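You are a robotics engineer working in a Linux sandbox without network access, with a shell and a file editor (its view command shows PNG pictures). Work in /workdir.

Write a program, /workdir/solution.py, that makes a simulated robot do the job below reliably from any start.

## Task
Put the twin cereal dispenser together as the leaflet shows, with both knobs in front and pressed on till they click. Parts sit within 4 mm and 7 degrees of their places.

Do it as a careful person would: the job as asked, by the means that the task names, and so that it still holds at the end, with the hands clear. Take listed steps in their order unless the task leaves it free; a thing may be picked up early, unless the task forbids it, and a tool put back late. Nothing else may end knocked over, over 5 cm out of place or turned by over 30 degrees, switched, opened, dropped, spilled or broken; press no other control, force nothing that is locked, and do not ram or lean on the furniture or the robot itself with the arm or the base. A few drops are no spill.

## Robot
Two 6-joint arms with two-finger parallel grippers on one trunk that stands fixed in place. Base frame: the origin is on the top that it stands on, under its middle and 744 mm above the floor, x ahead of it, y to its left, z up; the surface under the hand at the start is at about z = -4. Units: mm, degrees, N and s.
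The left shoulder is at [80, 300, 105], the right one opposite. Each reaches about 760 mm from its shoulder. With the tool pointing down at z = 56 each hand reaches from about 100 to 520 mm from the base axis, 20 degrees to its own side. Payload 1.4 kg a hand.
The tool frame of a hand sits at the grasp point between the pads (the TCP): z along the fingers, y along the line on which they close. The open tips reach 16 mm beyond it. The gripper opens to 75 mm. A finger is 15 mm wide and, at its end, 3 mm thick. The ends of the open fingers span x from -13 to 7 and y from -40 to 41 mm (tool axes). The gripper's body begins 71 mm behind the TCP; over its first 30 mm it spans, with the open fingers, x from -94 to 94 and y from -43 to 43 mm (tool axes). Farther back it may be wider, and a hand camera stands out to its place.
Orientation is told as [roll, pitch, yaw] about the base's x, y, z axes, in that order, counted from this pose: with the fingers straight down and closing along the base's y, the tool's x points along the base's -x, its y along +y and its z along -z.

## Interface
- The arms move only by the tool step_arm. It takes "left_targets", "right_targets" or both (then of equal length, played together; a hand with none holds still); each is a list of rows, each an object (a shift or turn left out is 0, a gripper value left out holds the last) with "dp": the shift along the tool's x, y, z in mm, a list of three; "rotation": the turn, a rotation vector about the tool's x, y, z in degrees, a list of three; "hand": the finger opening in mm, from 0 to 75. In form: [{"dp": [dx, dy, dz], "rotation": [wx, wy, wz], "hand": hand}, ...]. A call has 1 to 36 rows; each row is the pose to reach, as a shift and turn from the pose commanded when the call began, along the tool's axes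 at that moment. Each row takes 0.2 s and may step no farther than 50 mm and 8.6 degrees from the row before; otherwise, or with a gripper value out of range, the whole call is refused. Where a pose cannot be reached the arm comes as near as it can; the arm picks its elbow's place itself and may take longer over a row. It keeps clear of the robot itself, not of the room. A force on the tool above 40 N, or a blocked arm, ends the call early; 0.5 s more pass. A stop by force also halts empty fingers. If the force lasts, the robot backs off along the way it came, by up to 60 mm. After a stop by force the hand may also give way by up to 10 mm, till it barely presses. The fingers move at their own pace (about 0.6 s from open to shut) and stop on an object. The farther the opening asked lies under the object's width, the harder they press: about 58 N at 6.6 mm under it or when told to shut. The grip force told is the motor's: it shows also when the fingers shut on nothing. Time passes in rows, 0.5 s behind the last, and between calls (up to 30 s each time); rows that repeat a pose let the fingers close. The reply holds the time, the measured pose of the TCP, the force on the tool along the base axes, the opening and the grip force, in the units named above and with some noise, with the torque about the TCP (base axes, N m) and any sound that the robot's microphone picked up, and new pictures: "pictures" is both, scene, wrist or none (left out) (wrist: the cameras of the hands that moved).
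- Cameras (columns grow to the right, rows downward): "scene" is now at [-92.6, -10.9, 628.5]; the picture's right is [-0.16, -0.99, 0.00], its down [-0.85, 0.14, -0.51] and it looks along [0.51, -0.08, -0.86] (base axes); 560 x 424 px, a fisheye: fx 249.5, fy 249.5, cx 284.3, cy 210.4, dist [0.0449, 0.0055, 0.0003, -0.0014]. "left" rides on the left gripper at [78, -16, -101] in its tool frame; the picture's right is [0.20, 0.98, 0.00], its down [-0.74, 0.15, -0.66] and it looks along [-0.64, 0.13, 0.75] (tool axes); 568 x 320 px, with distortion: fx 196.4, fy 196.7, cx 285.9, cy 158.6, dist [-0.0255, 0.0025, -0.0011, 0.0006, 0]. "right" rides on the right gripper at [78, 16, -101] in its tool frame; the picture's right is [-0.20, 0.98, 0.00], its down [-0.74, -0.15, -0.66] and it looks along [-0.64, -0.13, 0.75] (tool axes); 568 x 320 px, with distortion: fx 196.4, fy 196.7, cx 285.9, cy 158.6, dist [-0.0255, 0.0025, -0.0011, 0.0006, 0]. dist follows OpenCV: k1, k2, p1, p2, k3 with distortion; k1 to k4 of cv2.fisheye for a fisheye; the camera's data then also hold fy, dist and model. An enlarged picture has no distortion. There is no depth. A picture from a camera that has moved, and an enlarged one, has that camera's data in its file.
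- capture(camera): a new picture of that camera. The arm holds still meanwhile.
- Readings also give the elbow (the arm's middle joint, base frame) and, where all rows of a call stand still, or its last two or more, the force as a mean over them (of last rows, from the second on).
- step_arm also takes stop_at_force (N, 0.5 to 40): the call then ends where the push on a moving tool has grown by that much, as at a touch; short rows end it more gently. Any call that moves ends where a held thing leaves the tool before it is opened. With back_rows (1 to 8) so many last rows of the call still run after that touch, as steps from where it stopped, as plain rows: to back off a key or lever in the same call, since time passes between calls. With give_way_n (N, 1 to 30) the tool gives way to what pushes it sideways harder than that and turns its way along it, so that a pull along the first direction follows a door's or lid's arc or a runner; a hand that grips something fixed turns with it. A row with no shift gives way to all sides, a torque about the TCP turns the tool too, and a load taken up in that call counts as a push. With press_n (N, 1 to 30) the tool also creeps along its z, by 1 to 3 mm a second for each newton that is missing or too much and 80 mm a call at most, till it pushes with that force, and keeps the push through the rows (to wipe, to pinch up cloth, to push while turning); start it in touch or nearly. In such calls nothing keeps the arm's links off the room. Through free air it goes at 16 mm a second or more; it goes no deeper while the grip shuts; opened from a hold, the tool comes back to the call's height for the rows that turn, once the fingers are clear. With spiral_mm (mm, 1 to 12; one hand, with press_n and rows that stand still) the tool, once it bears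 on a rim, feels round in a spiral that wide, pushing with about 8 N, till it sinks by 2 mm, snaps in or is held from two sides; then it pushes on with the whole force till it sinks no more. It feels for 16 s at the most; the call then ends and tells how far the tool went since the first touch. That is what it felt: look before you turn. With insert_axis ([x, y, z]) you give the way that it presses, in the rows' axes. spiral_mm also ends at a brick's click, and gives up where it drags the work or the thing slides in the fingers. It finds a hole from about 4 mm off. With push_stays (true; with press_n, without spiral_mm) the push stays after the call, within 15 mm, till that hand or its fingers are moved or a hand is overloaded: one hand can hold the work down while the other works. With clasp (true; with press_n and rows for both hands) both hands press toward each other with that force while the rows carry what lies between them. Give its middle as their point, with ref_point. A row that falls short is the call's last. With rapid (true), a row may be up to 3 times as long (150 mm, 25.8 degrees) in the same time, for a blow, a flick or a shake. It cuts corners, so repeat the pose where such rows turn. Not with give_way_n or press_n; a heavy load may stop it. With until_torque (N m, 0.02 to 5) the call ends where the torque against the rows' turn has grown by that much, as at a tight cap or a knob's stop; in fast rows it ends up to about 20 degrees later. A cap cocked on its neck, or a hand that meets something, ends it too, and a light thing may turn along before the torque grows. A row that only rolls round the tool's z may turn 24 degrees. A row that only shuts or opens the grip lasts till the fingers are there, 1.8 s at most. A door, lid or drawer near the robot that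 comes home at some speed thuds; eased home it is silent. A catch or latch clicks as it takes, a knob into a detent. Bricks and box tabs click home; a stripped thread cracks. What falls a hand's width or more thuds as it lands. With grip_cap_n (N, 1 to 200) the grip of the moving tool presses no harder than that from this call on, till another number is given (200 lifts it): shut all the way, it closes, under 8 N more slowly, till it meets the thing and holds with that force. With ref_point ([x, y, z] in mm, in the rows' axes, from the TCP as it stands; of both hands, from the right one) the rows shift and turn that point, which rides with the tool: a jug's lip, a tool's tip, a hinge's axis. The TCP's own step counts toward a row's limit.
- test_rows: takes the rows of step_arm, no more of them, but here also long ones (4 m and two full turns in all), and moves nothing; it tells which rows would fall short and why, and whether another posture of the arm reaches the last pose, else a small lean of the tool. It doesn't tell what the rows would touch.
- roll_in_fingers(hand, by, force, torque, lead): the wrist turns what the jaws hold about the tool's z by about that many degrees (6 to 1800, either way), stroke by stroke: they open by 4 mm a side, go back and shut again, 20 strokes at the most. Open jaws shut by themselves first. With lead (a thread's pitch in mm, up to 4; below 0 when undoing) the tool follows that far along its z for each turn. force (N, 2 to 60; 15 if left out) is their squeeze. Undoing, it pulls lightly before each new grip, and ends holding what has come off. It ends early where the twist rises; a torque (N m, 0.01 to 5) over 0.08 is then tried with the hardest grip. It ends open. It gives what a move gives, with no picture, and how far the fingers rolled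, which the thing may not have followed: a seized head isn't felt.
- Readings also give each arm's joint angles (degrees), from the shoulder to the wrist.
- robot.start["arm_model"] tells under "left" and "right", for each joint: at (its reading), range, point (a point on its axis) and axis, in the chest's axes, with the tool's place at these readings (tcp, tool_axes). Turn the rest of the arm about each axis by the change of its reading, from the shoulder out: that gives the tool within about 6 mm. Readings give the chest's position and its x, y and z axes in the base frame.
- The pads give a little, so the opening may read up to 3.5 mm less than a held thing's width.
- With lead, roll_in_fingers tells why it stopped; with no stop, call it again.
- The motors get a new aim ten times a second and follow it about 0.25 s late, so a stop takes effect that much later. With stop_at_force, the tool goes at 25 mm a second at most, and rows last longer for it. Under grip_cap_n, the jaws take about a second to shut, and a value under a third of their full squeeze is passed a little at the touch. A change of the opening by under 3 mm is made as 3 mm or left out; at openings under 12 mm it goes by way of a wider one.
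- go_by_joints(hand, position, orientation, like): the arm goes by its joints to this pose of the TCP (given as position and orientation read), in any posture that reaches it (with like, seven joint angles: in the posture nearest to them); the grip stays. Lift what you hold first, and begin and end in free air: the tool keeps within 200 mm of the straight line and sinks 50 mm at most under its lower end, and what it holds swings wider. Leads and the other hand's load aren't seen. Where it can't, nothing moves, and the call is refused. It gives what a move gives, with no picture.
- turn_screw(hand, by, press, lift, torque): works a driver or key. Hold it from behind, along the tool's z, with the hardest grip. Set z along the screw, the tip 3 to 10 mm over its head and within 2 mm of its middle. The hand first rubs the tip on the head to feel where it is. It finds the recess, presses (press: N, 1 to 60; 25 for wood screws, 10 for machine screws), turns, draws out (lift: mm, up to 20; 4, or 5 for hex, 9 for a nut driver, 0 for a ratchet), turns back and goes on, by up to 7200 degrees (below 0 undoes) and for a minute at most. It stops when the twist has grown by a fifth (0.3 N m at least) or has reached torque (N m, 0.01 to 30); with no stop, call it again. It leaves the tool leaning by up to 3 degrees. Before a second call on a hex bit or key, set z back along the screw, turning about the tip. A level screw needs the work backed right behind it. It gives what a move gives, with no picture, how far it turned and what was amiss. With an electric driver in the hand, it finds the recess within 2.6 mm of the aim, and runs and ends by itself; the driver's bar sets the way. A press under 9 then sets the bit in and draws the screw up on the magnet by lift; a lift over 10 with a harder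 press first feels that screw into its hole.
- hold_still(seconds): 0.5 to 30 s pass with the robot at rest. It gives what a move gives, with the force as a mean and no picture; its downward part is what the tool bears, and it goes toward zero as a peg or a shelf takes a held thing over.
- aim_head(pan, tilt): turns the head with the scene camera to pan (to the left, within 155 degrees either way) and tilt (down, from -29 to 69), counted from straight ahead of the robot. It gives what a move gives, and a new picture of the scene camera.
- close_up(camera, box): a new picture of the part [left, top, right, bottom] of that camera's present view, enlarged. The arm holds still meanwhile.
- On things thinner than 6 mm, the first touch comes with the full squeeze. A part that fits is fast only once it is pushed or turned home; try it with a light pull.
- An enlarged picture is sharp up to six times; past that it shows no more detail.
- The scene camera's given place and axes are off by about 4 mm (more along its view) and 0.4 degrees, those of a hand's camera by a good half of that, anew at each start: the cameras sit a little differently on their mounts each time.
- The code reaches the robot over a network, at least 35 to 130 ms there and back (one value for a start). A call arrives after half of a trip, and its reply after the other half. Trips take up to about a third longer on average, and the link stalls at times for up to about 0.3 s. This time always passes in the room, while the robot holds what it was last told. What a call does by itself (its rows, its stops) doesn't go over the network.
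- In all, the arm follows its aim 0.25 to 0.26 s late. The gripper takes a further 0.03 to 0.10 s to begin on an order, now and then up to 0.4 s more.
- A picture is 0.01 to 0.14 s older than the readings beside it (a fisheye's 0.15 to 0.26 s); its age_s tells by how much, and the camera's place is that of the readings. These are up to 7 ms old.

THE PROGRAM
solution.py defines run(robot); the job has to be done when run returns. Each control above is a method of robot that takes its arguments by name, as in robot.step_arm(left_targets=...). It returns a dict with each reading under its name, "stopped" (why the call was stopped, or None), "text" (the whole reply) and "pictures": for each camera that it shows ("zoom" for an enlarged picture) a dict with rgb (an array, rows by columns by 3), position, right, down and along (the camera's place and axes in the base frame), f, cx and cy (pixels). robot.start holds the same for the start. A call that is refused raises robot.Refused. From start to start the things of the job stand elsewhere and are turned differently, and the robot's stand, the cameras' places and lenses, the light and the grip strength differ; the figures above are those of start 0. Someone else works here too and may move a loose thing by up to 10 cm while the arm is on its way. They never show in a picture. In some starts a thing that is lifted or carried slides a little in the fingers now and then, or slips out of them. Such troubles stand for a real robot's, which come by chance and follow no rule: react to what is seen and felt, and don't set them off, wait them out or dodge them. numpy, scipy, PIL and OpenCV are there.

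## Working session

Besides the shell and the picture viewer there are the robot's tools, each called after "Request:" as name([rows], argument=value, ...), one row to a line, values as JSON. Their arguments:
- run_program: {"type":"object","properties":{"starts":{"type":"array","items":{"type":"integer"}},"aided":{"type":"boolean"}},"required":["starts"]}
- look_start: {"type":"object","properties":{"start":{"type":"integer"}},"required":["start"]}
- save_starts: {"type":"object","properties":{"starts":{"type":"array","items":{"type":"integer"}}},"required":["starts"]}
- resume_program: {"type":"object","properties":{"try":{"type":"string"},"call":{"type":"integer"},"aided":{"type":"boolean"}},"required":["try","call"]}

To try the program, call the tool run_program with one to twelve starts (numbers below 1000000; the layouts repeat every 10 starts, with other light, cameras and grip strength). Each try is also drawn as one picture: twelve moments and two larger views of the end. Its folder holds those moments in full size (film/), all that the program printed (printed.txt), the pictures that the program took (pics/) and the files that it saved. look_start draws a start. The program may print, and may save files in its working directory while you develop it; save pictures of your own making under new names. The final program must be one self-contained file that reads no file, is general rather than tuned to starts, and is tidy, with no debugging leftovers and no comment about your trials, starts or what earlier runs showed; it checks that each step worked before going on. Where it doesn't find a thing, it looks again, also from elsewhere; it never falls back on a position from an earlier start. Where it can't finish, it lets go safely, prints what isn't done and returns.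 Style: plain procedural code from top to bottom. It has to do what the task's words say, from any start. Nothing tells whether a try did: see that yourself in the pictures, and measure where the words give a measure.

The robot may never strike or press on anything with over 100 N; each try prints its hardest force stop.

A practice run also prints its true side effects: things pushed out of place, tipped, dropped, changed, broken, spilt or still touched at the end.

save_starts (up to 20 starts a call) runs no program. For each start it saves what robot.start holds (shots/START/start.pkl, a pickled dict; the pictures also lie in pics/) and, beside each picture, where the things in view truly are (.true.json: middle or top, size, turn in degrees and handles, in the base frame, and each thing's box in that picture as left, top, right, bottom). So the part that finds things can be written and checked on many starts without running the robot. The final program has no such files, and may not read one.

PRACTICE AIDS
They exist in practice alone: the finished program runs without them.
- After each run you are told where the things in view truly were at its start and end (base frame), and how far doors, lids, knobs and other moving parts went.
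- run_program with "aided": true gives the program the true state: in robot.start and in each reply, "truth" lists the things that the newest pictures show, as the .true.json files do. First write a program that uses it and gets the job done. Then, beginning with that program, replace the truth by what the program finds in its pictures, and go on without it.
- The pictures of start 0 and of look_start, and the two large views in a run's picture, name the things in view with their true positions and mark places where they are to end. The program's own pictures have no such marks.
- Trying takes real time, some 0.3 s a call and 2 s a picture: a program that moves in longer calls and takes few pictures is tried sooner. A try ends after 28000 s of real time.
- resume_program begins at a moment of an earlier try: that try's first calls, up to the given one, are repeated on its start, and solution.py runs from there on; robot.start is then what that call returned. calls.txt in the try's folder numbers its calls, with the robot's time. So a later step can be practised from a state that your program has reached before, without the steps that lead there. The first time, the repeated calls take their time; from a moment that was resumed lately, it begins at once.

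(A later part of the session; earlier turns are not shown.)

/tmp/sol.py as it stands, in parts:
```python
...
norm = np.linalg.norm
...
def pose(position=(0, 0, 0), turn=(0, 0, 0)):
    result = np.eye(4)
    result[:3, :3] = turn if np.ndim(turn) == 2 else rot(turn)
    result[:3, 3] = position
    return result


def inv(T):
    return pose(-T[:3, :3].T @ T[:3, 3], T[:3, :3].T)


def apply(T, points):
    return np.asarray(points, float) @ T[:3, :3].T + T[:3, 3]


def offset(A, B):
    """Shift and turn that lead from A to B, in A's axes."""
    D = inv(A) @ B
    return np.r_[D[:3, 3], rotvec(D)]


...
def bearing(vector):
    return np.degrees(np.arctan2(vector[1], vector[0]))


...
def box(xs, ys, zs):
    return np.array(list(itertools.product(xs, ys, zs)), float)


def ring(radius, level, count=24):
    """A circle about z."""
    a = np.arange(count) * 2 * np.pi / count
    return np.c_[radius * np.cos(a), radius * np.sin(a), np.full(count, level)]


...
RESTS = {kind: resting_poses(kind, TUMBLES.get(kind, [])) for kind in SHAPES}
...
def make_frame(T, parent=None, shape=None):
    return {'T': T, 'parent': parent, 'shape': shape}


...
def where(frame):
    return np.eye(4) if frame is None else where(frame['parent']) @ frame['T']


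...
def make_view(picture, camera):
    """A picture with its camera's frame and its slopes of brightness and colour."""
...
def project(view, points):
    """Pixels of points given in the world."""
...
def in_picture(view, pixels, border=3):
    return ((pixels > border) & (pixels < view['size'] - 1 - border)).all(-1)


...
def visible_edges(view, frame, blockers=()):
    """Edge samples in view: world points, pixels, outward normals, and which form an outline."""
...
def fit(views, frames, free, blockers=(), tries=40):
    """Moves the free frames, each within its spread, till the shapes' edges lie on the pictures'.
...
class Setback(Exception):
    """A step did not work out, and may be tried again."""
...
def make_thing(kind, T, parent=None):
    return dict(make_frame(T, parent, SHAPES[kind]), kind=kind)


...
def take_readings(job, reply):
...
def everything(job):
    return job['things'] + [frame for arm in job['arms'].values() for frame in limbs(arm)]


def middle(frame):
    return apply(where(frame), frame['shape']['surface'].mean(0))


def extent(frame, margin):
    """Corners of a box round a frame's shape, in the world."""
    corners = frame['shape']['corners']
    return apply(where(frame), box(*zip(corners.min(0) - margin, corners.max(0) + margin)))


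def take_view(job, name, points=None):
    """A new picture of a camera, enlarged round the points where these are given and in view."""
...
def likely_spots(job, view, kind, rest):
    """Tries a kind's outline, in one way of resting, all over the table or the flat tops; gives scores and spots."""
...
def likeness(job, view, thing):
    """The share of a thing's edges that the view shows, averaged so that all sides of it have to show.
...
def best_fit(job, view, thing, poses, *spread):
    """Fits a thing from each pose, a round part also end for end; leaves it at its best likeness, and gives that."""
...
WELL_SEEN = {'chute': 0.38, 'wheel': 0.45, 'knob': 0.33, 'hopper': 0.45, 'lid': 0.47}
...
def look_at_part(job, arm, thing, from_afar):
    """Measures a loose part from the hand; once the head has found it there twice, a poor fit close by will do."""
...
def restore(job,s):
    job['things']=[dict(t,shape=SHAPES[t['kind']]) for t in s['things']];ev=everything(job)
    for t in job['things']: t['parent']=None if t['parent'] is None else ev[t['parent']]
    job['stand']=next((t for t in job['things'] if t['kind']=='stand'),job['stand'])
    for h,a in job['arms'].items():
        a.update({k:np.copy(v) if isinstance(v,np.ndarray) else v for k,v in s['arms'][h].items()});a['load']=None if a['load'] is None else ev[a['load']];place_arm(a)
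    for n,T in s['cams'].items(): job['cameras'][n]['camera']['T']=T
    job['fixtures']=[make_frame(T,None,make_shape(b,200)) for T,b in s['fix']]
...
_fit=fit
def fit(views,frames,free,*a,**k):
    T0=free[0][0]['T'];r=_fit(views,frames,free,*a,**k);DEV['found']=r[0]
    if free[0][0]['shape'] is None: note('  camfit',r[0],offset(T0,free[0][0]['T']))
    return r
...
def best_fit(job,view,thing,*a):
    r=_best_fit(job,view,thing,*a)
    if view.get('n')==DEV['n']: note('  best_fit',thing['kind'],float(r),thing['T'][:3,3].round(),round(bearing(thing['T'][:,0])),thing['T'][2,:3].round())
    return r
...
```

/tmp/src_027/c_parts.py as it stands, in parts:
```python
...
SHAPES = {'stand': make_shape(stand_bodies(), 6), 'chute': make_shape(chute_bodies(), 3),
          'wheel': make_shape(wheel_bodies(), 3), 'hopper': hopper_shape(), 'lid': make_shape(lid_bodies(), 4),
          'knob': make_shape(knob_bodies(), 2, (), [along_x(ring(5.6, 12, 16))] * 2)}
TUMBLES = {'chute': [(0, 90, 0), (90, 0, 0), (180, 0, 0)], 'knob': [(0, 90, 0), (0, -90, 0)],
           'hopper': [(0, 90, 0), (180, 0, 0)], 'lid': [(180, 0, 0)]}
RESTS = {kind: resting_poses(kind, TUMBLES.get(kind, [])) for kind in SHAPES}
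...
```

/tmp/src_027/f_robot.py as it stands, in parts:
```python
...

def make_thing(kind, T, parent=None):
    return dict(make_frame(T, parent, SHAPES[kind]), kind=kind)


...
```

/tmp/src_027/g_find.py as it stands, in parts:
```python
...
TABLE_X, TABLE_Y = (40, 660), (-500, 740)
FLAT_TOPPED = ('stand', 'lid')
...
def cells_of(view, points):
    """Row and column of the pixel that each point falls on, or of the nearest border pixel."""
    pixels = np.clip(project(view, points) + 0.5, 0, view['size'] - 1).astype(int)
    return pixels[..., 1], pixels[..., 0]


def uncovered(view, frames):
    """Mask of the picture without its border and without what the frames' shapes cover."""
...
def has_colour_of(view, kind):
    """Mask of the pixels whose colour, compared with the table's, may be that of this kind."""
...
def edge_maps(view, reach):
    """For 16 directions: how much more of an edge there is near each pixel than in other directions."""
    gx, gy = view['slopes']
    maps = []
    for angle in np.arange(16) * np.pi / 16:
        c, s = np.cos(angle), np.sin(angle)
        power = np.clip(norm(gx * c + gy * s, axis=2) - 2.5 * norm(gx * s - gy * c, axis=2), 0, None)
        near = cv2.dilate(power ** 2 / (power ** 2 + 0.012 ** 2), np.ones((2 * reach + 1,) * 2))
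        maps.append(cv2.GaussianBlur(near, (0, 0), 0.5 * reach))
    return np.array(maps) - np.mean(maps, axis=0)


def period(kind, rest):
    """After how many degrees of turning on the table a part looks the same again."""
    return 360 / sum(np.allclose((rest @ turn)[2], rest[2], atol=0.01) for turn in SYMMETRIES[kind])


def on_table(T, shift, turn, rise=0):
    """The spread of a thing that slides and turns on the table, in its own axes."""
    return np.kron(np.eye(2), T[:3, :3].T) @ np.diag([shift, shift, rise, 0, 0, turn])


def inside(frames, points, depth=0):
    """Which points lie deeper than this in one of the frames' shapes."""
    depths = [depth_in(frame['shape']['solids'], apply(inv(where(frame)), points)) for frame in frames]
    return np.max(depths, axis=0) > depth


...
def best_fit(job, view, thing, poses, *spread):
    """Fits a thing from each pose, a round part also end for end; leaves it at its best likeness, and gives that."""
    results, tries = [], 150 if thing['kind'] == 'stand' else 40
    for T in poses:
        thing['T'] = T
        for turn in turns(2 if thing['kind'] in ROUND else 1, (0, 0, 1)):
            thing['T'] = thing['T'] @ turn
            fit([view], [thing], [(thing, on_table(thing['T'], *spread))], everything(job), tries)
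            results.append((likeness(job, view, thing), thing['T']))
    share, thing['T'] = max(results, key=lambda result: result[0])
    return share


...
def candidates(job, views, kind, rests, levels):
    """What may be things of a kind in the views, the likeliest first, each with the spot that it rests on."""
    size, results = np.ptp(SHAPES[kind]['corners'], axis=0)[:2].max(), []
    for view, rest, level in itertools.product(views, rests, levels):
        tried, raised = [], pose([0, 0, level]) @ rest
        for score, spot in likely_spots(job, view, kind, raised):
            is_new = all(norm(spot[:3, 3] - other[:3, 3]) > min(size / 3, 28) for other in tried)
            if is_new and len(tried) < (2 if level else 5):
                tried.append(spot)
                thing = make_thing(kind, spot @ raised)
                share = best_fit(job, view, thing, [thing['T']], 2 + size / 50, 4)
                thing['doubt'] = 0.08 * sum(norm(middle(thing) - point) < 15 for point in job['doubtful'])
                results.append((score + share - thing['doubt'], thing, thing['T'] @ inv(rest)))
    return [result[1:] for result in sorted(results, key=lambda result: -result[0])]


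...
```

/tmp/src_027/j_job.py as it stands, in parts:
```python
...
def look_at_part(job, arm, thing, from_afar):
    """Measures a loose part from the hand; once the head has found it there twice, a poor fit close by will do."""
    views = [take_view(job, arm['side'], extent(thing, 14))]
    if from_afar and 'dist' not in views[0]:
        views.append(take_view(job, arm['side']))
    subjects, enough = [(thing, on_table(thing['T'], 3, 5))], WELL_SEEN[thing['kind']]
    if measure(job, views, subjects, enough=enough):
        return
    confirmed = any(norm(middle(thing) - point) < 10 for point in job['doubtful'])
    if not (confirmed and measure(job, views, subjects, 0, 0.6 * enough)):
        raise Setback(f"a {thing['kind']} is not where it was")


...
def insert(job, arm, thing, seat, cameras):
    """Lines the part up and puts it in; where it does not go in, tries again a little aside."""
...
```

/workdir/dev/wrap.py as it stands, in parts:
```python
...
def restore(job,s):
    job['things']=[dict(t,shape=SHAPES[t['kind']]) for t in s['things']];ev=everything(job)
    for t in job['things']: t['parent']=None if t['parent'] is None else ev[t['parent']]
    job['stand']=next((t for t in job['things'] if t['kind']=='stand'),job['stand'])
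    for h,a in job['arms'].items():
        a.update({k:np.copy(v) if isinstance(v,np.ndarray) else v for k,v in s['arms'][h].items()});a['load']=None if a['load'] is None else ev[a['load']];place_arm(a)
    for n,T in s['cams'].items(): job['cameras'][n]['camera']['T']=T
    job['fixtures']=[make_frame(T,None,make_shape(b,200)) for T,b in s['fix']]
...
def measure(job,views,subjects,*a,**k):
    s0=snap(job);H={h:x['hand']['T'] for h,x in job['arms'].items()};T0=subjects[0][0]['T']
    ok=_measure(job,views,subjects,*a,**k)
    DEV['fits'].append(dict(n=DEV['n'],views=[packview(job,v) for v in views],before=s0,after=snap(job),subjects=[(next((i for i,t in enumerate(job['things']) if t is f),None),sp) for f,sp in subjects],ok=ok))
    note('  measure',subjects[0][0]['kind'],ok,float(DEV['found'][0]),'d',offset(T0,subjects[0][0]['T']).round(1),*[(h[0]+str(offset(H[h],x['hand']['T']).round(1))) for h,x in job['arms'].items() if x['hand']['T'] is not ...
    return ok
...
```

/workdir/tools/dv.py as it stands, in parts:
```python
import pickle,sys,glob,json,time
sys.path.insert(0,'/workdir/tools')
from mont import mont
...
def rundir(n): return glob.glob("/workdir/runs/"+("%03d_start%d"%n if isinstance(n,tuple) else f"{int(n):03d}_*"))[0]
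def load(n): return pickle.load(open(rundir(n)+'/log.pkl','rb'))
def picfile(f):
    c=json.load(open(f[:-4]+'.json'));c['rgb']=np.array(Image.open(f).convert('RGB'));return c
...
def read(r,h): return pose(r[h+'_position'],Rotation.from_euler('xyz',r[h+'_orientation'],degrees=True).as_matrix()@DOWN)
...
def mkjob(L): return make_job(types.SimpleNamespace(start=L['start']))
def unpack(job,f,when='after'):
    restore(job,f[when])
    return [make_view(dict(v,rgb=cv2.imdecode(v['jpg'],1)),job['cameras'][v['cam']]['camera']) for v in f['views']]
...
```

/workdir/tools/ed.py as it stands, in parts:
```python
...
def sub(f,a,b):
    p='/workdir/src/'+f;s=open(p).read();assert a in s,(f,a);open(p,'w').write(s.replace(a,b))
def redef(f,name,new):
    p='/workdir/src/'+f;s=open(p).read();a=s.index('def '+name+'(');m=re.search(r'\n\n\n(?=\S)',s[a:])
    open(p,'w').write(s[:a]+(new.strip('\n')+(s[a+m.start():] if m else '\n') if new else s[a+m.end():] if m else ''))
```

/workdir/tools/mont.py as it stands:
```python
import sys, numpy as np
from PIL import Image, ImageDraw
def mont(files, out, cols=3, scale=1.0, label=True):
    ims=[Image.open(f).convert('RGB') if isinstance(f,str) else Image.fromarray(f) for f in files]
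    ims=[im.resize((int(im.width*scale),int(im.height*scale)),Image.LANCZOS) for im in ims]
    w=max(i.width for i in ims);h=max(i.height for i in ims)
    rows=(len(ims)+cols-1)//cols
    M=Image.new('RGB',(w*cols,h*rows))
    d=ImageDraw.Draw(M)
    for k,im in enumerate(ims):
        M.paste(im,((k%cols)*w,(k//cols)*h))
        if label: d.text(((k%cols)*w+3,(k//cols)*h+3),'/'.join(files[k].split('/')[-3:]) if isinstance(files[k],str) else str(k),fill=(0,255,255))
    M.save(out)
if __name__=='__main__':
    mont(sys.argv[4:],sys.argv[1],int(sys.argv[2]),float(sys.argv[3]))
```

```bash
cd /workdir; cat >> tools/dv.py <<'E'
def pic_of(run,n):
    """picture file of call n"""
    rows=[l.split() for l in open(rundir(run)+'/calls.txt')]
    k=sum(r[-1] in('close_up','capture','aim_head') for r in rows if r and r[0].isdigit() and int(r[0])<=n)
    fs=sorted((f for f in glob.glob(rundir(run)+'/pics/*.png') if '/000_' not in f),key=lambda f:int(f.split('/')[-1].split('_')[0]))
    return fs[k-1]
E
cat > dev/t24.py <<'E'
exec(open('tools/dv.py').read())
R=(28,231)
L=load(R)
ns=[n for n,c,k,r,a in L['log'] if 657<n<712 and c in('close_up','capture')]
print([(n,pic_of(R,n).split('/')[-1]) for n in ns])
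mont([picfile(pic_of(R,n))['rgb'] for n in (661,666)]+[picfile(pic_of(R,n))['rgb'] for n in ns if 'left' in pic_of(R,n)][-4:],'v/a.png',2)
E
python3 dev/t24.py
```

```text
[(661, '708_zoom.png'), (662, '709_zoom.png'), (663, '710_zoom.png'), (664, '711_zoom.png'), (665, '712_zoom.png'), (666, '713_zoom.png'), (667, '714_zoom.png'), (668, '715_zoom.png'), (669, '716_zoom.png'), (670, '717_zoom.png'), (671, '718_zoom.png'), (672, '719_zoom.png'), (673, '720_zoom.png'), (674, '721_zoom.png'), (676, '724_right.png'), (677, '725_zoom.png'), (678, '726_zoom.png'), (679, '727_zoom.png'), (680, '728_zoom.png'), (681, '729_zoom.png'), (682, '730_zoom.png'), (683, '731_right.png'), (684, '732_zoom.png'), (687, '735_right.png'), (688, '736_zoom.png'), (689, '737_zoom.png'), (690, '738_zoom.png'), (691, '739_zoom.png'), (692, '740_zoom.png'), (693, '741_zoom.png'), (694, '742_zoom.png'), (695, '743_zoom.png'), (698, '746_right.png'), (699, '747_zoom.png'), (700, '748_zoom.png'), (701, '749_zoom.png'), (702, '750_zoom.png'), (703, '751_zoom.png'), (704, '752_zoom.png'), (705, '753_zoom.png'), (706, '755_zoom.png'), (709, '758_left.png'), (710, '759_zoom.png'), (711, '760_zoom.png')]
```

View /workdir/v/a.png

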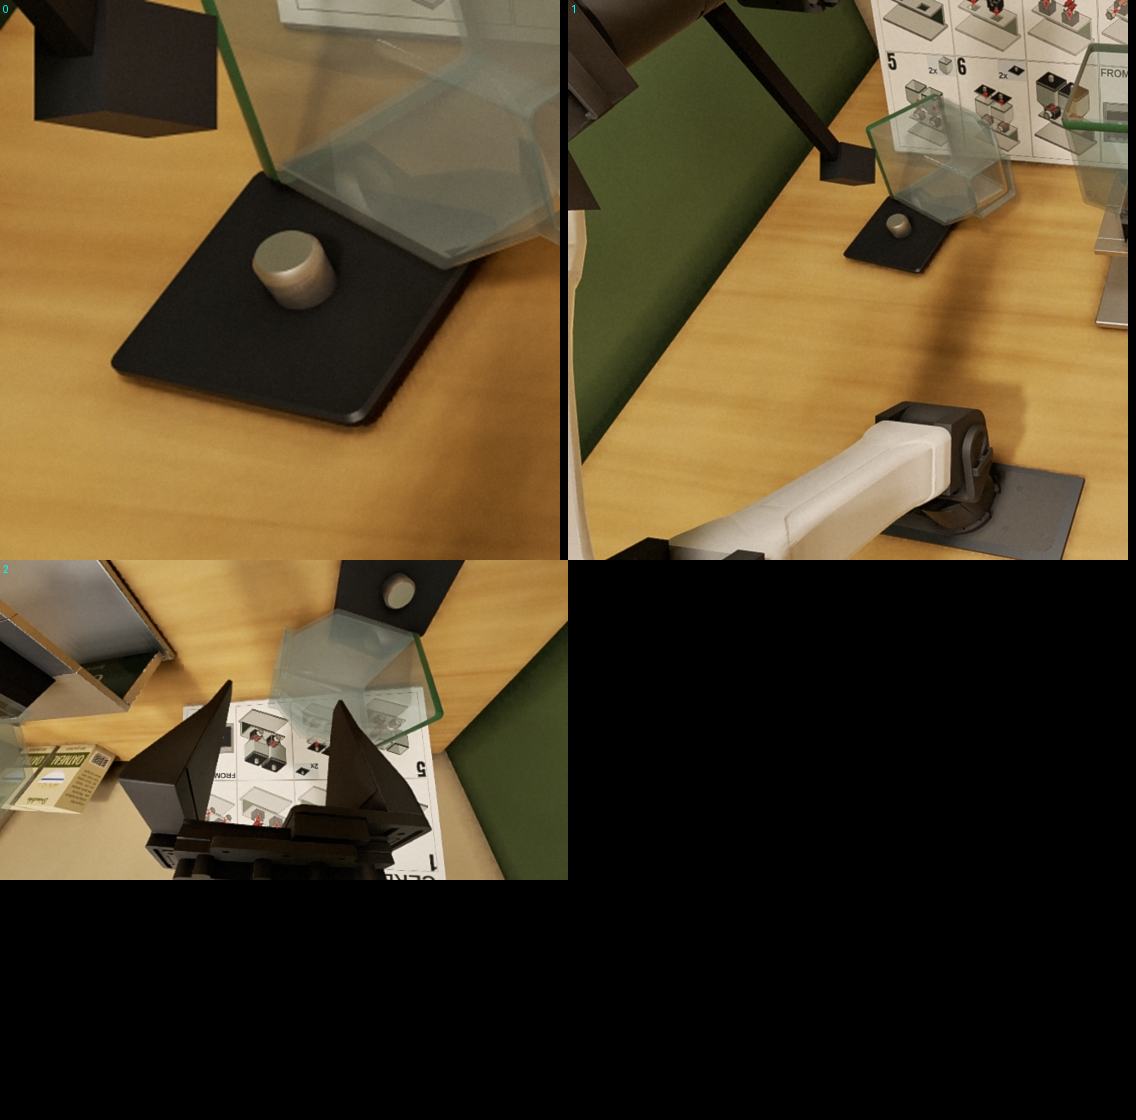

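```bash
cd /workdir; cat > dev/t24.py <<'E'
exec(open('tools/dv.py').read())
R=(28,231)
L=load(R);job=mkjob(L);print(sorted(L['ck']))
restore(job,L['ck'][657])
def state(n):
    for m,c,k,r,a in L['log']:
        if m<=n and m>n-30: take_readings(job,r)
def view(n,cam='scene'):
    state(n);return make_view(picfile(pic_of(R,n)),job['cameras'][cam]['camera'])
ims=[]
for n,cam in((666,'scene'),(665,'scene'),(664,'scene'),(709,'left')):
  v=view(n,cam)
  for rest in RESTS['hopper']:
    tried=[]
    for score,spot in likely_spots(job,v,'hopper',rest):
        if len(tried)<5 and all(norm(spot[:3,3]-o[:3,3])>28 for o in tried):
            tried.append(spot);th=make_thing('hopper',spot@rest)
            s0=best_fit(job,v,th,[th['T']],4,4)
            o=[]
            th['T']=spot@rest
            for it in range(3):
                sp=np.kron(np.eye(2),th['T'][:3,:3].T)@np.diag([6,6,3,4,4,4])
                fit([v],[th],[(th,sp)],everything(job),60);o.append(likeness(job,v,th))
            print(n,rest[2,:3].round(),'%.2f %.2f'%(score,s0),np.array(o),middle(th).round(),th['T'][2,:3],apply(th['T'],th['shape']['corners'])[:,2].min().round())
E
python3 dev/t24.py
```

```text
[65, 188, 228, 238, 295, 305, 347, 357, 399, 409, 442, 491, 509, 548, 566, 591, 647, 657, 1109, 2061, 2557, 3407, 4296, 4655, 5509, 6427, 7421, 7853, 8660, 9505, 10456, 11396, 12291]
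666 [ 0.00  0.00  1.00] 0.15 0.17 [ 0.27  0.27  0.27] [ 578.00  655.00   80.00] [-0.08 -0.12  0.99] -5.0
666 [ 0.00  0.00  1.00] 0.14 0.15 [ 0.19  0.19  0.20] [ 358.00  492.00   85.00] [-0.13 -0.10  0.99] -1.0
666 [ 0.00  0.00  1.00] 0.13 0.19 [ 0.19  0.19  0.19] [  57.00  213.00   80.00] [ 0.03  0.10  0.99] -4.0
666 [ 0.00  0.00  1.00] 0.13 0.12 [ 0.18  0.18  0.20] [ 291.00  403.00   77.00] [ 0.11  0.11  0.99] -9.0
666 [ 0.00  0.00  1.00] 0.13 0.15 [ 0.22  0.16  0.21] [ 360.00  279.00   74.00] [ 0.08  0.22  0.97] -13.0
666 [-1.00  0.00  0.00] 0.24 0.26 [ 0.64  0.64  0.64] [ 469.00  470.00   64.00] [-0.99  0.16 -0.00] 1.0
666 [-1.00  0.00  0.00] 0.16 0.28 [ 0.30  0.30  0.34] [ 497.00  507.00   38.00] [-0.99  0.02 -0.16] -29.0
666 [-1.00  0.00  0.00] 0.15 0.17 [ 0.25  0.27  0.27] [ 520.00  466.00   54.00] [-0.98  0.18 -0.06] -13.0
666 [-1.00  0.00  0.00] 0.14 0.20 [ 0.28  0.36  0.37] [ 577.00  328.00   68.00] [-0.98  0.07  0.18] 6.0
666 [-1.00  0.00  0.00] 0.14 0.24 [ 0.24  0.24  0.24] [ 377.00  292.00   57.00] [-1.00  0.00  0.00] 2.0
666 [ 0.00  0.00 -1.00] 0.17 0.17 [ 0.21  0.21  0.21] [ 358.00  288.00   77.00] [-0.12 -0.00 -0.99] 1.0
666 [ 0.00  0.00 -1.00] 0.16 0.19 [ 0.28  0.28  0.28] [ 383.00  520.00   74.00] [-0.01  0.05 -1.00] 1.0
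666 [ 0.00  0.00 -1.00] 0.16 0.13 [ 0.15  0.15  0.15] [ 168.00  241.00   67.00] [ 0.02  0.11 -0.99] -9.0
666 [ 0.00  0.00 -1.00] 0.14 0.15 [ 0.18  0.19  0.19] [  55.00  105.00   70.00] [-0.06  0.16 -0.98] -11.0
666 [ 0.00  0.00 -1.00] 0.14 0.20 [ 0.32  0.36  0.37] [ 490.00  496.00   55.00] [ 0.02 -0.14 -0.99] -23.0
665 [ 0.00  0.00  1.00] 0.14 0.14 [ 0.19  0.19  0.19] [268.00 -88.00  81.00] [-0.11 -0.11  0.99] -5.0
665 [ 0.00  0.00  1.00] 0.13 0.19 [ 0.20  0.20  0.21] [ 636.00   91.00   83.00] [-0.07 -0.00  1.00] 1.0
665 [ 0.00  0.00  1.00] 0.13 0.20 [ 0.29  0.29  0.29] [ 431.00  490.00   77.00] [ 0.06 -0.02  1.00] -5.0
665 [ 0.00  0.00  1.00] 0.13 0.16 [ 0.25  0.25  0.25] [ 264.00   28.00   80.00] [-0.10 -0.03  0.99] -4.0
665 [ 0.00  0.00  1.00] 0.12 0.17 [ 0.25  0.28  0.28] [  58.00  235.00   75.00] [ 0.03 -0.15  0.99] -10.0
665 [-1.00  0.00  0.00] 0.22 0.29 [ 0.39  0.39  0.39] [ 484.00  501.00   50.00] [-0.99 -0.11 -0.11] -18.0
665 [-1.00  0.00  0.00] 0.21 0.31 [ 0.50  0.54  0.55] [ 470.00  470.00   63.00] [-0.99  0.16 -0.00] 1.0
665 [-1.00  0.00  0.00] 0.16 0.20 [ 0.25  0.38  0.38] [ 337.00 -103.00   62.00] [-0.99 -0.01  0.11] 4.0
665 [-1.00  0.00  0.00] 0.16 0.00 [ 0.18  0.19  0.21] [428.00 -86.00  51.00] [-0.99  0.11 -0.08] -14.0
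665 [-1.00  0.00  0.00] 0.16 0.00 [ 0.19  0.00  0.00] [313.00 -95.00  47.00] [-0.99  0.04 -0.12] -18.0
665 [ 0.00  0.00 -1.00] 0.16 0.22 [ 0.27  0.28  0.33] [ 477.00  485.00   72.00] [-0.00 -0.17 -0.99] -6.0
665 [ 0.00  0.00 -1.00] 0.14 0.17 [ 0.19  0.19  0.19] [ 357.00  290.00   65.00] [-0.05 -0.05 -1.00] -10.0
665 [ 0.00  0.00 -1.00] 0.13 0.24 [ 0.29  0.29  0.29] [ 497.00  476.00   71.00] [ 0.07 -0.09 -0.99] -7.0
665 [ 0.00  0.00 -1.00] 0.12 0.21 [ 0.35  0.35  0.35] [  66.00  241.00   73.00] [-0.14 -0.04 -0.99] -5.0
665 [ 0.00  0.00 -1.00] 0.12 0.31 [ 0.33  0.33  0.34] [ 599.00  379.00   75.00] [-0.06  0.02 -1.00] 1.0
664 [ 0.00  0.00  1.00] 0.15 0.14 [ 0.18  0.17  0.17] [ 392.00 -226.00   76.00] [ 0.03  0.07  1.00] -7.0
664 [ 0.00  0.00  1.00] 0.15 0.15 [ 0.21  0.22  0.21] [ 492.00 -262.00   81.00] [ 0.01  0.09  1.00] -1.0
664 [ 0.00  0.00  1.00] 0.15 0.24 [ 0.27  0.27  0.27] [ 628.00 -334.00   77.00] [ 0.02 -0.10  0.99] -6.0
664 [ 0.00  0.00  1.00] 0.15 0.17 [ 0.22  0.24  0.26] [ 589.00 -312.00   70.00] [-0.01  0.25  0.97] -16.0
664 [ 0.00  0.00  1.00] 0.14 0.21 [ 0.25  0.25  0.26] [ 621.00 -213.00   85.00] [-0.11 -0.06  0.99] -0.0
664 [-1.00  0.00  0.00] 0.16 0.19 [ 0.22  0.23  0.23] [ 644.00 -338.00   59.00] [-1.00  0.01  0.00] 4.0
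664 [-1.00  0.00  0.00] 0.16 0.00 [ 0.16  0.16  0.17] [424.00 -84.00  61.00] [-0.99  0.11  0.03] 0.0
664 [-1.00  0.00  0.00] 0.15 0.16 [ 0.22  0.22  0.22] [ 533.00 -263.00   63.00] [-1.00 -0.03 -0.01] 6.0
664 [-1.00  0.00  0.00] 0.13 0.24 [ 0.26  0.29  0.29] [ 668.00 -224.00   54.00] [-1.00  0.00 -0.01] -2.0
664 [-1.00  0.00  0.00] 0.12 0.22 [ 0.24  0.24  0.24] [ 664.00 -382.00   53.00] [-1.00 -0.04 -0.03] -6.0
664 [ 0.00  0.00 -1.00] 0.19 0.18 [ 0.27  0.28  0.29] [ 534.00 -279.00   66.00] [ 0.01 -0.03 -1.00] -6.0
664 [ 0.00  0.00 -1.00] 0.14 0.36 [ 0.40  0.40  0.40] [  57.00 -244.00   73.00] [-0.03  0.03 -1.00] -0.0
664 [ 0.00  0.00 -1.00] 0.13 0.11 [ 0.11  0.12  0.13] [ 207.00 -347.00   74.00] [ 0.16 -0.00 -0.99] -4.0
664 [ 0.00  0.00 -1.00] 0.12 0.11 [ 0.15  0.15  0.15] [396.00 -83.00  71.00] [ 0.04  0.11 -0.99] -6.0
664 [ 0.00  0.00 -1.00] 0.12 0.12 [ 0.14  0.15  0.15] [ 420.00 -348.00   73.00] [-0.00  0.03 -1.00] 1.0
709 [ 0.00  0.00  1.00] 0.20 0.19 [ 0.20  0.20  0.19] [ 406.00  604.00   77.00] [ 0.05 -0.09  0.99] -7.0
709 [ 0.00  0.00  1.00] 0.20 0.15 [ 0.16  0.17  0.17] [ 547.00  669.00   83.00] [-0.03  0.00  1.00] 2.0
709 [ 0.00  0.00  1.00] 0.17 0.28 [ 0.34  0.34  0.34] [538.00 -21.00  79.00] [-0.01 -0.05  1.00] -3.0
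709 [ 0.00  0.00  1.00] 0.17 0.21 [ 0.25  0.27  0.28] [ 625.00  247.00   81.00] [ 0.04 -0.19  0.98] -5.0
709 [ 0.00  0.00  1.00] 0.17 0.19 [ 0.23  0.27  0.26] [ 377.00  574.00   77.00] [-0.06  0.13  0.99] -9.0
709 [-1.00  0.00  0.00] 0.28 0.19 [ 0.30  0.30  0.30] [ 452.00  644.00   67.00] [-0.99 -0.01  0.13] 8.0
709 [-1.00  0.00  0.00] 0.27 0.29 [ 0.31  0.32  0.32] [ 650.00 -248.00   56.00] [-1.00 -0.00 -0.00] 1.0
709 [-1.00  0.00  0.00] 0.23 0.15 [ 0.18  0.18  0.19] [ 488.00  651.00   52.00] [-0.99 -0.13 -0.03] -11.0
709 [-1.00  0.00  0.00] 0.22 0.36 [ 0.39  0.39  0.38] [ 640.00 -359.00   55.00] [-1.00  0.03 -0.02] -2.0
709 [-1.00  0.00  0.00] 0.22 0.35 [ 0.38  0.39  0.39] [ 634.00 -347.00   57.00] [-1.00  0.02 -0.01] 1.0
709 [ 0.00  0.00 -1.00] 0.21 0.22 [ 0.22  0.21  0.21] [ 633.00 -284.00   76.00] [ 0.01  0.04 -1.00] 3.0
709 [ 0.00  0.00 -1.00] 0.19 0.14 [ 0.24  0.24  0.24] [ 645.00 -213.00   66.00] [ 0.01  0.02 -1.00] -5.0
709 [ 0.00  0.00 -1.00] 0.19 0.20 [ 0.23  0.23  0.23] [ 552.00  692.00   72.00] [-0.02 -0.09 -1.00] -4.0
709 [ 0.00  0.00 -1.00] 0.18 0.18 [ 0.16  0.19  0.19] [ 572.00  671.00   72.00] [ 0.02  0.00 -1.00] 1.0
709 [ 0.00  0.00 -1.00] 0.17 0.24 [ 0.25  0.24  0.25] [ 613.00  592.00   68.00] [ 0.13  0.17 -0.98] -16.0
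```

```bash
cd /workdir; cat > dev/t26.py <<'E'
exec(open('tools/dv.py').read())
import os
for d in sorted(glob.glob('runs/02[3458]_*')):
    if not os.path.exists(d+'/log.pkl'): continue
    s=int(d.split('start')[1]);L=pickle.load(open(d+'/log.pkl','rb'));ck=L['ck'][min(L['ck'])]
    tr=json.load(open(f'shots/{s%10}/pics/000_scene.true.json'))['things'];E=[]
    for t in tr[:11]:
        n=t['name'].split()[-1];G=pose(t['centre'][:2]+[0],[0,0,t['yaw']+90])@pose([9.4 if n=='wheel' else 0,0,0])
        E.append(min((norm(x['T'][:2,3]-G[:2,3]) for x in ck['things'] if x['kind']==n),default=99))
    print(s,*['%2.0f'%e for e in E],' cam',ck['cams']['scene'][:3,3].round())
E
python3 dev/t26.py
```

```text
200  8  7  7  8  8  7  7  7  7  8  6  cam [-87.00  13.00 641.00]
201  8  6  6  8  9  7  6  8 11  7  8  cam [-87.00  13.00 646.00]
202  2  1  2  3  4  2  1  2  3  2  2  cam [-86.00  13.00 638.00]
203  9  6  7  9  9  6  6  8  8  7  8  cam [-86.00  13.00 637.00]
204 49 48 50 49 50 48 47 44 47 49 47  cam [-88.00  13.00 645.00]
205  3  1  2  2  2  1  2  3  3  1  2  cam [-85.00  13.00 637.00]
206 10  9  9 10 11 10 10 10 10  9 10  cam [-85.00  13.00 645.00]
207  9  8  9  9 10  8  7  9  9  9  8  cam [-88.00  13.00 651.00]
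208  3  3  1  3  3  3  2  3  3  2  3  cam [-87.00  13.00 644.00]
210  6  4  4  5  6  5  6  6  7  4  6  cam [-87.00  13.00 645.00]
211  9  8  8 10 11  8  6  8  8 10  7  cam [-86.00  13.00 645.00]
212  5  6  6  7  8  4  4  4  3  6  4  cam [-87.00  13.00 632.00]
213  9  7  7  9 11  8  7  8  8  7  9  cam [-87.00  13.00 639.00]
214  5  4  5  4  5  3  3  4  3  4  2  cam [-87.00  13.00 635.00]
215  5  4  5  7  9  2  4  6  9  8  4  cam [-85.00  13.00 637.00]
216  6  6  7  7  9  4  5  6  5  7  5  cam [-86.00  13.00 643.00]
217  9  8  8  9 10  8  7  9  9  9  7  cam [-86.00  13.00 643.00]
218  8  8  7  9  9  8  7  8  8  8  8  cam [-87.00  13.00 642.00]
219  5  5  4  5  6  4  3  4  4  5  3  cam [-86.00  13.00 635.00]
229  2  3  2  3  3  1  1  2  1  3  1  cam [-87.00  13.00 636.00]
220  9  8  8  9  9  7  7  9  9  9  8  cam [-88.00  13.00 644.00]
221  1  2  3  2  3  1  2  1  2  3  2  cam [-88.00  13.00 646.00]
222  6  6  6  7  8  5  3  5  5  7  4  cam [-86.00  13.00 634.00]
223  4  3  4  4  4  2  1  2  2  3  2  cam [-89.00  12.00 640.00]
224  6  4  3  4  5  5  5  7  6  4  6  cam [-86.00  13.00 644.00]
225  7  7  7  6  7  5  5  6  5  7  5  cam [-86.00  13.00 641.00]
226  3  3  4  5  6  2  2  2  1  5  2  cam [-87.00  13.00 636.00]
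227  1  2  3  2  2  2  2  1  1  2  1  cam [-88.00  13.00 640.00]
228  6  5  5  6  7  6  4  5  5  6  5  cam [-87.00  13.00 648.00]
249  9  9 10 15 13  7  6  8  7 11  5  cam [-88.00  13.00 650.00]
230  9  8  9 10 13  7  7  7  7 10  6  cam [-86.00  13.00 633.00]
231 10  9  8  9 10 10  9 10 12  8 11  cam [-86.00  13.00 645.00]
232  4  3  6  6  7  6  7 12 15  6 10  cam [-87.00  13.00 648.00]
233  7  6  5  7  8  5  7  7  9  7  7  cam [-85.00  13.00 649.00]
235  2  3  3  5  2  4  5  4  5  4  5  cam [-85.00  13.00 636.00]
236  6  5  5  7  8  6  6  7  7  5  7  cam [-87.00  13.00 643.00]
237 10 10  9 10 11  9  9 10 10 10  9  cam [-84.00  13.00 640.00]
238  4  2  1  3  3  5  3  5  6  2  5  cam [-85.00  13.00 642.00]
244 57 55 57 57 57 54 54 52 54 55 54  cam [-89.00  13.00 641.00]
259  5  5  4  5  6  5  4  6  6  4  5  cam [-86.00  13.00 643.00]
```

```bash
cd /workdir; cp -r src /tmp/src_028; cat > /tmp/e.py <<'E'
import sys;sys.path.insert(0,'/workdir/tools')
from ed import *
import os;os.chdir('/workdir')
g='src/g_find.py';j='src/j_job.py'
sub('src/c_parts.py',"""           'hopper': [(0, 90, 0), (180, 0, 0)], 'lid': [(180, 0, 0)]}""","""           'hopper': [(0, 90, 0), (180, 0, 0)]}""")
sub(g,"""    for angle in np.arange(16) * np.pi / 16:""","""    for angle in np.float32(np.arange(16) * np.pi / 16):""")
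redef(g,'on_table','''def on_table(thing, shift, turn, rise=0):
    """The spread of a thing that slides and turns on the table, and tilts if it lies propped, in its own axes."""
    tilt = 4 * thing['propped']
    return np.kron(np.eye(2), thing['T'][:3, :3].T) @ np.diag([shift, shift, rise + 0.7 * tilt, tilt, tilt, turn])
''')
sub(g,"on_table(thing['T'], *spread)","on_table(thing, *spread)")
sub('src/f_robot.py','''def make_thing(kind, T, parent=None):
    return dict(make_frame(T, parent, SHAPES[kind]), kind=kind)''','''def make_thing(kind, T, propped=False):
    return dict(make_frame(T, None, SHAPES[kind]), kind=kind, propped=propped)''')
redef(g,'likely_spots','''def spots_in_view(job, view, radius, level, height):
    """A grid of spots on the table, or on the flat tops at this level; for a hand's camera only those near it."""
    spots = box(np.arange(*TABLE_X, radius / 11), np.arange(*TABLE_Y, radius / 11), (0,))
    if level:
        tops = [thing for thing in job['things'] if thing['kind'] in FLAT_TOPPED]
        spots = spots[inside(tops, spots + [0, 0, level - 4])]
    if view['camera']['parent']:
        spots = spots[norm(spots - where(view['camera'])[:3, 3], axis=1) < 600]
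    spots = spots[~inside(job['fixtures'], spots + [0, 0, 100], radius / 2)]
    return spots[in_picture(view, project(view, spots + [0, 0, height]))]


def outline_scores(view, maps, kind, rest, spots):
    """For each heading, the spot of a small patch where a kind's outline best meets the edges, with its score."""
    for heading in np.arange(0, period(kind, rest), 15 if kind == 'knob' else 7.5):
        probe = make_thing(kind, pose(spots.mean(0), [0, 0, heading]) @ rest)
        points, _, normals, _ = visible_edges(view, probe)
        if len(points) >= 30:
            few = np.linspace(0, len(points) - 1, 100).astype(int)
            bins = np.round(bearing(normals[few].T) * 16 / 180).astype(int) % 16
            scores = maps[(bins, *cells_of(view, points[few] + (spots - spots.mean(0))[:, None]))].mean(1)
            yield scores.max(), pose(spots[scores.argmax()], [0, 0, heading])


def likely_spots(job, view, kind, rest):
    """Tries a kind's outline, in one way of resting, wherever the colours allow it; gives scores and spots."""
    surface = apply(rest, SHAPES[kind]['surface'])
    radius, level = max(33.0, norm(surface[:, :2], axis=1).max()), round(surface[:, 2].min())
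    grid = spots_in_view(job, view, radius, level, surface[:, 2].mean())
    if len(grid) < 20:
        return []
    free = uncovered(view, [frame for frame in everything(job) if not level or frame.get('kind') not in FLAT_TOPPED])
    coloured, bare = (free & has_colour_of(view, what) for what in (kind, 'table'))
    scale = view['f'] / norm(grid.mean(0) - where(view['camera'])[:3, 3])
    maps = free * edge_maps(view, max(1, round(0.6 * radius / 11 * scale)))
    edgy, results = maps.max(0), []
    patch = np.unique(grid // (20 * radius / 11), axis=0, return_inverse=True)[1].ravel()
    for spots in (grid[patch == k] for k in np.unique(patch)):
        cells = cells_of(view, spots[:, None] + surface[::len(surface) // 40])
        shown = np.maximum(free[cells].mean(1), 0.6)
        spots = spots[(coloured[cells].mean(1) > 0.35 * shown) & (edgy[cells].mean(1) > 0.18 * shown)]
        if not level:
            beside = cells_of(view, spots[:, None] + ring(radius + 14, 8, 16))
            spots = spots[bare[beside].sum(1) > (0.6 if kind == 'knob' else 0.3) * free[beside].sum(1)]
        if len(spots):
            results += outline_scores(view, maps, kind, rest, spots)
    return sorted(results, key=lambda result: -result[0])
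''')
sub(g,'''                thing = make_thing(kind, spot @ raised)
                share = best_fit(job, view, thing, [thing['T']], 2 + size / 50, 4)
                thing['doubt'] = 0.08 * sum(norm(middle(thing) - point) < 15 for point in job['doubtful'])
                results.append((score + share - thing['doubt'], thing, thing['T'] @ inv(rest)))
''','''                for propped in {False, kind in job['dropped']}:
                    thing = make_thing(kind, spot @ raised, propped)
                    share = best_fit(job, view, thing, [thing['T']], 2 + size / 50, 4)
                    letdowns = sum(norm(middle(thing) - point) < 15 for point in job['doubtful'])
                    thing['doubt'] = 0.12 * propped + 0.08 * letdowns
                    results.append((score + share - thing['doubt'], thing, thing['T'] @ inv(rest)))
''')
sub(j,"on_table(thing['T'], 3, 5)","on_table(thing, 3, 5)")
E
python3 /tmp/e.py; python3 dev/t25.py | awk '{printf "%s | ",$0}'; sed -n '/^def look_at_part/,/^def has_hold/p' src/j_job.py
```

```text
import 117 | job 122 | 19 stand 751 122 273 1.6 | 19 chute 751 152 294 2.0 | 19 wheel 751 139 294 1.1 | 19 hopper 751 122 294 1.3 | 19 lid 751 122 294 0.5 | 19 knob 751 201 343 6.2 | 20 stand 638 122 343 1.7 | 20 chute 638 145 343 4.0 | 20 wheel 638 132 343 1.0 | 20 hopper 638 122 343 1.4 | 20 lid 638 122 343 0.8 | 20 knob 638 189 343 5.2 | 21 stand 2089 122 343 0.7 | 21 chute 2089 122 343 1.0 | 21 wheel 2089 122 343 0.5 | 21 hopper 2089 122 343 0.6 | 21 lid 2089 122 343 0.5 | 21 knob 2089 122 343 1.9 | def look_at_part(job, arm, thing, from_afar):
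    """Measures a loose part from the hand; once the head has found it there twice, a poor fit close by will do."""
    views = [take_view(job, arm['side'], extent(thing, 14))]
    if from_afar and 'dist' not in views[0]:
        views.append(take_view(job, arm['side']))
    subjects, enough = [(thing, on_table(thing['T'], 3, 5))], WELL_SEEN[thing['kind']]
    if measure(job, views, subjects, enough=enough):
        return
    confirmed = any(norm(middle(thing) - point) < 10 for point in job['doubtful'])
    if not (confirmed and measure(job, views, subjects, 0, 0.6 * enough)):
        raise Setback(f"a {thing['kind']} is not where it was")


def has_hold_of(arm, thing):Traceback (most recent call last):
  File "/tmp/e.py", line 5, in <module>
    sub('src/c_parts.py',"""           'hopper': [(0, 90, 0), (180, 0, 0)], 'lid': [(180, 0, 0)]}""","""           'hopper': [(0, 90, 0), (180, 0, 0)]}""")
    ~~~^^^^^^^^^^^^^^^^^^^^^^^^^^^^^^^^^^^^^^^^^^^^^^^^^^^^^^^^^^^^^^^^^^^^^^^^^^^^^^^^^^^^^^^^^^^^^^^^^^^^^^^^^^^^^^^^^^^^^^^^^^^^^^^^^^^^^^^^^^^^^^^^^^^^
  File "/workdir/tools/ed.py", line 3, in sub
    p='/workdir/src/'+f;s=open(p).read();assert a in s,(f,a);open(p,'w').write(s.replace(a,b))
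                          ~~~~^^^
FileNotFoundError: [Errno 2] No such file or directory: '/workdir/src/src/c_parts.py'
```

```bash
cd /workdir; cat tools/ed.py; sed -i "s#'src/#'#g" /tmp/e.py; cat >> /tmp/e.py <<'E'
redef(j,'look_at_part','''def look_at_part(job, arm, thing, from_afar):
    """Measures a loose part from the hand; once the head has found it there twice, a poor fit close by will do."""
    views, enough = [take_view(job, arm['side'], extent(thing, 14))], WELL_SEEN[thing['kind']]
    if from_afar and 'dist' not in views[0]:
        views.append(take_view(job, arm['side']))
    for shift in (3, 10) if from_afar else (3,):
        if measure(job, views, [(thing, on_table(thing, shift, 5))], 30 * shift, enough):
            return
    confirmed = any(norm(middle(thing) - point) < 10 for point in job['doubtful'])
    if not (confirmed and measure(job, views, [(thing, on_table(thing, 3, 5))], 0, 0.6 * enough)):
        raise Setback(f"a {thing['kind']} is not where it was")
''')
sub(j,"""    arm['load'] = thing
    thing.update(parent""","""    arm['load'], thing['propped'] = thing, False
    thing.update(parent""")
E
python3 /tmp/e.py; python3 dev/t25.py | awk '{printf "%s | ",$0}'
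sed -i "s/job\['things'\]=\[dict(t,shape=SHAPES\[t\['kind'\]\]) for/job['things']=[dict({'propped':False,**t},shape=SHAPES[t['kind']]) for/" dev/wrap.py
cat > dev/t27.py <<'E'
exec(open('tools/dv.py').read())
import os
for d in sorted(glob.glob('runs/02[3458]_*')):
    if not os.path.exists(d+'/log.pkl'): continue
    L=pickle.load(open(d+'/log.pkl','rb'));job=mkjob(L)
    for f in L['fits']:
        if f['ok'] or len(f['subjects'])>1 or np.ndim(f['subjects'][0][1])<2: continue
        V=unpack(job,f,'before');th=job['things'][f['subjects'][0][0]];T0=th['T']
        ok=measure(job,V,[(th,on_table(th,10,5))],300,WELL_SEEN[th['kind']])
        print(d[-3:],f['n'],th['kind'],len(V),ok,offset(T0,th['T']).round() if ok else '',end=' | ')
E
python3 dev/t27.py | sed 's/  */ /g;s/\.00//g'
```

```text
import re
def sub(f,a,b):
    p='/workdir/src/'+f;s=open(p).read();assert a in s,(f,a);open(p,'w').write(s.replace(a,b))
def redef(f,name,new):
    p='/workdir/src/'+f;s=open(p).read();a=s.index('def '+name+'(');m=re.search(r'\n\n\n(?=\S)',s[a:])
    open(p,'w').write(s[:a]+(new.strip('\n')+(s[a+m.start():] if m else '\n') if new else s[a+m.end():] if m else ''))
import 117 | job 120 | 19 stand 751 62 201 1.4 | 19 chute 751 62 201 1.7 | 19 wheel 751 62 201 0.9 | 19 hopper 751 62 201 1.1 | 19 lid 751 62 201 0.4 | 19 knob 751 63 201 5.6 | 20 stand 638 62 201 1.5 | 20 chute 638 62 201 3.4 | 20 wheel 638 62 201 0.7 | 20 hopper 638 62 201 1.2 | 20 lid 638 62 201 0.7 | 20 knob 638 63 201 5.0 | 21 stand 2089 62 201 0.4 | 21 chute 2089 62 201 0.8 | 21 wheel 2089 62 201 0.4 | 21 hopper 2089 62 201 0.4 | 21 lid 2089 62 201 0.3 | 21 knob 2089 62 201 1.6 | 201 217 chute 2 False | 203 239 chute 2 False | 205 355 wheel 1 False | 206 144 chute 2 False | 212 504 knob 2 False | 215 492 knob 2 False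 | 217 279 wheel 1 False | 224 764 hopper 2 False | 224 879 hopper 1 False | 224 1433 hopper 1 False | 224 1944 hopper 2 False | 224 3175 hopper 1 False | 224 3588 hopper 1 False | 224 3815 hopper 1 False | 224 4027 hopper 1 False | 224 4400 hopper 1 False | 224 5458 hopper 1 False | 224 6034 hopper 1 False | 224 7381 hopper 1 False | 224 7775 hopper 1 False | 225 157 chute 2 False | 231 1106 hopper 2 False | 231 2554 hopper 2 False | 231 4652 hopper 2 False | 231 4652 hopper 2 False | 231 7850 hopper 2 False | 231 12576 hopper 2 False | 232 84 chute 2 False | 232 845 knob 2 False | 232 925 hopper 1 True [-2 -4 0 0 0 0] | 232 1042 lid 1 True [-6 11 0 0 0 -0] | 232 4206 lid 1 False | 237 134 chute 2 False | 
```

```bash
cd /workdir; cat > dev/t24.py <<'E'
exec(open('tools/dv.py').read())
L=load((28,232));job=mkjob(L);_fit=fit
def fit(*a):
    r=_fit(*a);print('%.2f'%r[0][0],end=' ');return r
for n in (1042,4206,925):
  f=[f for f in L['fits'] if f['n']==n][0]
  for shift,tries in((10,300),(10,150),(7,210),(7,100),(13,390)):
    V=unpack(job,f,'before');th=job['things'][f['subjects'][0][0]];T0=th['T']
    ok=measure(job,V,[(th,on_table(th,shift,5))],tries,0);print(n,shift,offset(T0,th['T']).round())
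E
python3 dev/t24.py
```

```text
0.60 1042 10 [-6.00 11.00  0.00  0.00  0.00 -0.00]
0.61 1042 10 [-7.00 11.00  0.00  0.00  0.00  1.00]
0.25 1042 7 [-0.00  8.00  0.00  0.00  0.00  5.00]
0.61 1042 7 [-7.00 11.00  0.00  0.00  0.00  1.00]
0.61 1042 13 [-7.00 11.00  0.00  0.00  0.00  1.00]
0.24 4206 10 [ 5.00 17.00  0.00  0.00  0.00 -2.00]
0.25 4206 10 [  3.00  10.00   0.00   0.00   0.00   0.00]
0.29 4206 7 [ 2.00  5.00  0.00  0.00  0.00  0.00]
0.28 4206 7 [ 3.00  9.00  0.00  0.00  0.00  1.00]
0.25 4206 13 [ 10.00  26.00   0.00   0.00   0.00   1.00]
0.72 925 10 [-2.00 -4.00  0.00  0.00  0.00  0.00]
0.43 925 10 [ 0.00 12.00  0.00  0.00  0.00 -0.00]
0.60 925 7 [-4.00  5.00  0.00  0.00  0.00 -1.00]
0.72 925 7 [ 3.00  1.00  0.00  0.00  0.00 -1.00]
0.72 925 13 [-2.00 -4.00  0.00  0.00  0.00  0.00]
```

```bash
cd /workdir; python3 - <<'E'
s=open('dev/t27.py').read()
s=s.replace("        ok=measure(job,V,[(th,on_table(th,10,5))],300,WELL_SEEN[th['kind']])\n","""        o=''
        for sh in ring(10,0,8):
            V=unpack(job,f,'before');th=job['things'][f['subjects'][0][0]];th['T']=pose(sh)@T0
            ok=measure(job,V,[(th,on_table(th,3,5))],90,WELL_SEEN[th['kind']]);o+=str(offset(T0,th['T'])[:2].round()) if ok else '.'
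""").replace("ok,offset(T0,th['T']).round() if ok else ''","o")
open('dev/t27.py','w').write(s)
E
python3 dev/t27.py | sed 's/  */ /g;s/\.00//g'
```

```text
201 217 chute 2 ........ | 203 239 chute 2 ........ | 205 355 wheel 1 ........ | 206 144 chute 2 ........ | 212 504 knob 2 ........ | 215 492 knob 2 ........ | 217 279 wheel 1 ........ | 224 764 hopper 2 ........ | 224 879 hopper 1 ........ | 224 1433 hopper 1 ........ | 224 1944 hopper 2 ........ | 224 3175 hopper 1 ........ | 224 3588 hopper 1 ........ | 224 3815 hopper 1 ........ | 224 4027 hopper 1 ........ | 224 4400 hopper 1 ........ | 224 5458 hopper 1 ........ | 224 6034 hopper 1 ........ | 224 7381 hopper 1 ........ | 224 7775 hopper 1 ........ | 225 157 chute 2 ........ | 231 1106 hopper 2 ........ | 231 2554 hopper 2 ........ | 231 4652 hopper 2 ........ | 231 4652 hopper 2 ........ | 231 7850 hopper 2 ........ | 231 12576 hopper 2 ........ | 232 84 chute 2 ........ | 232 845 knob 2 ........ | 232 925 hopper 1 ........ | 232 1042 lid 1 ........ | 232 4206 lid 1 ........ | 237 134 chute 2 ........ | 
```

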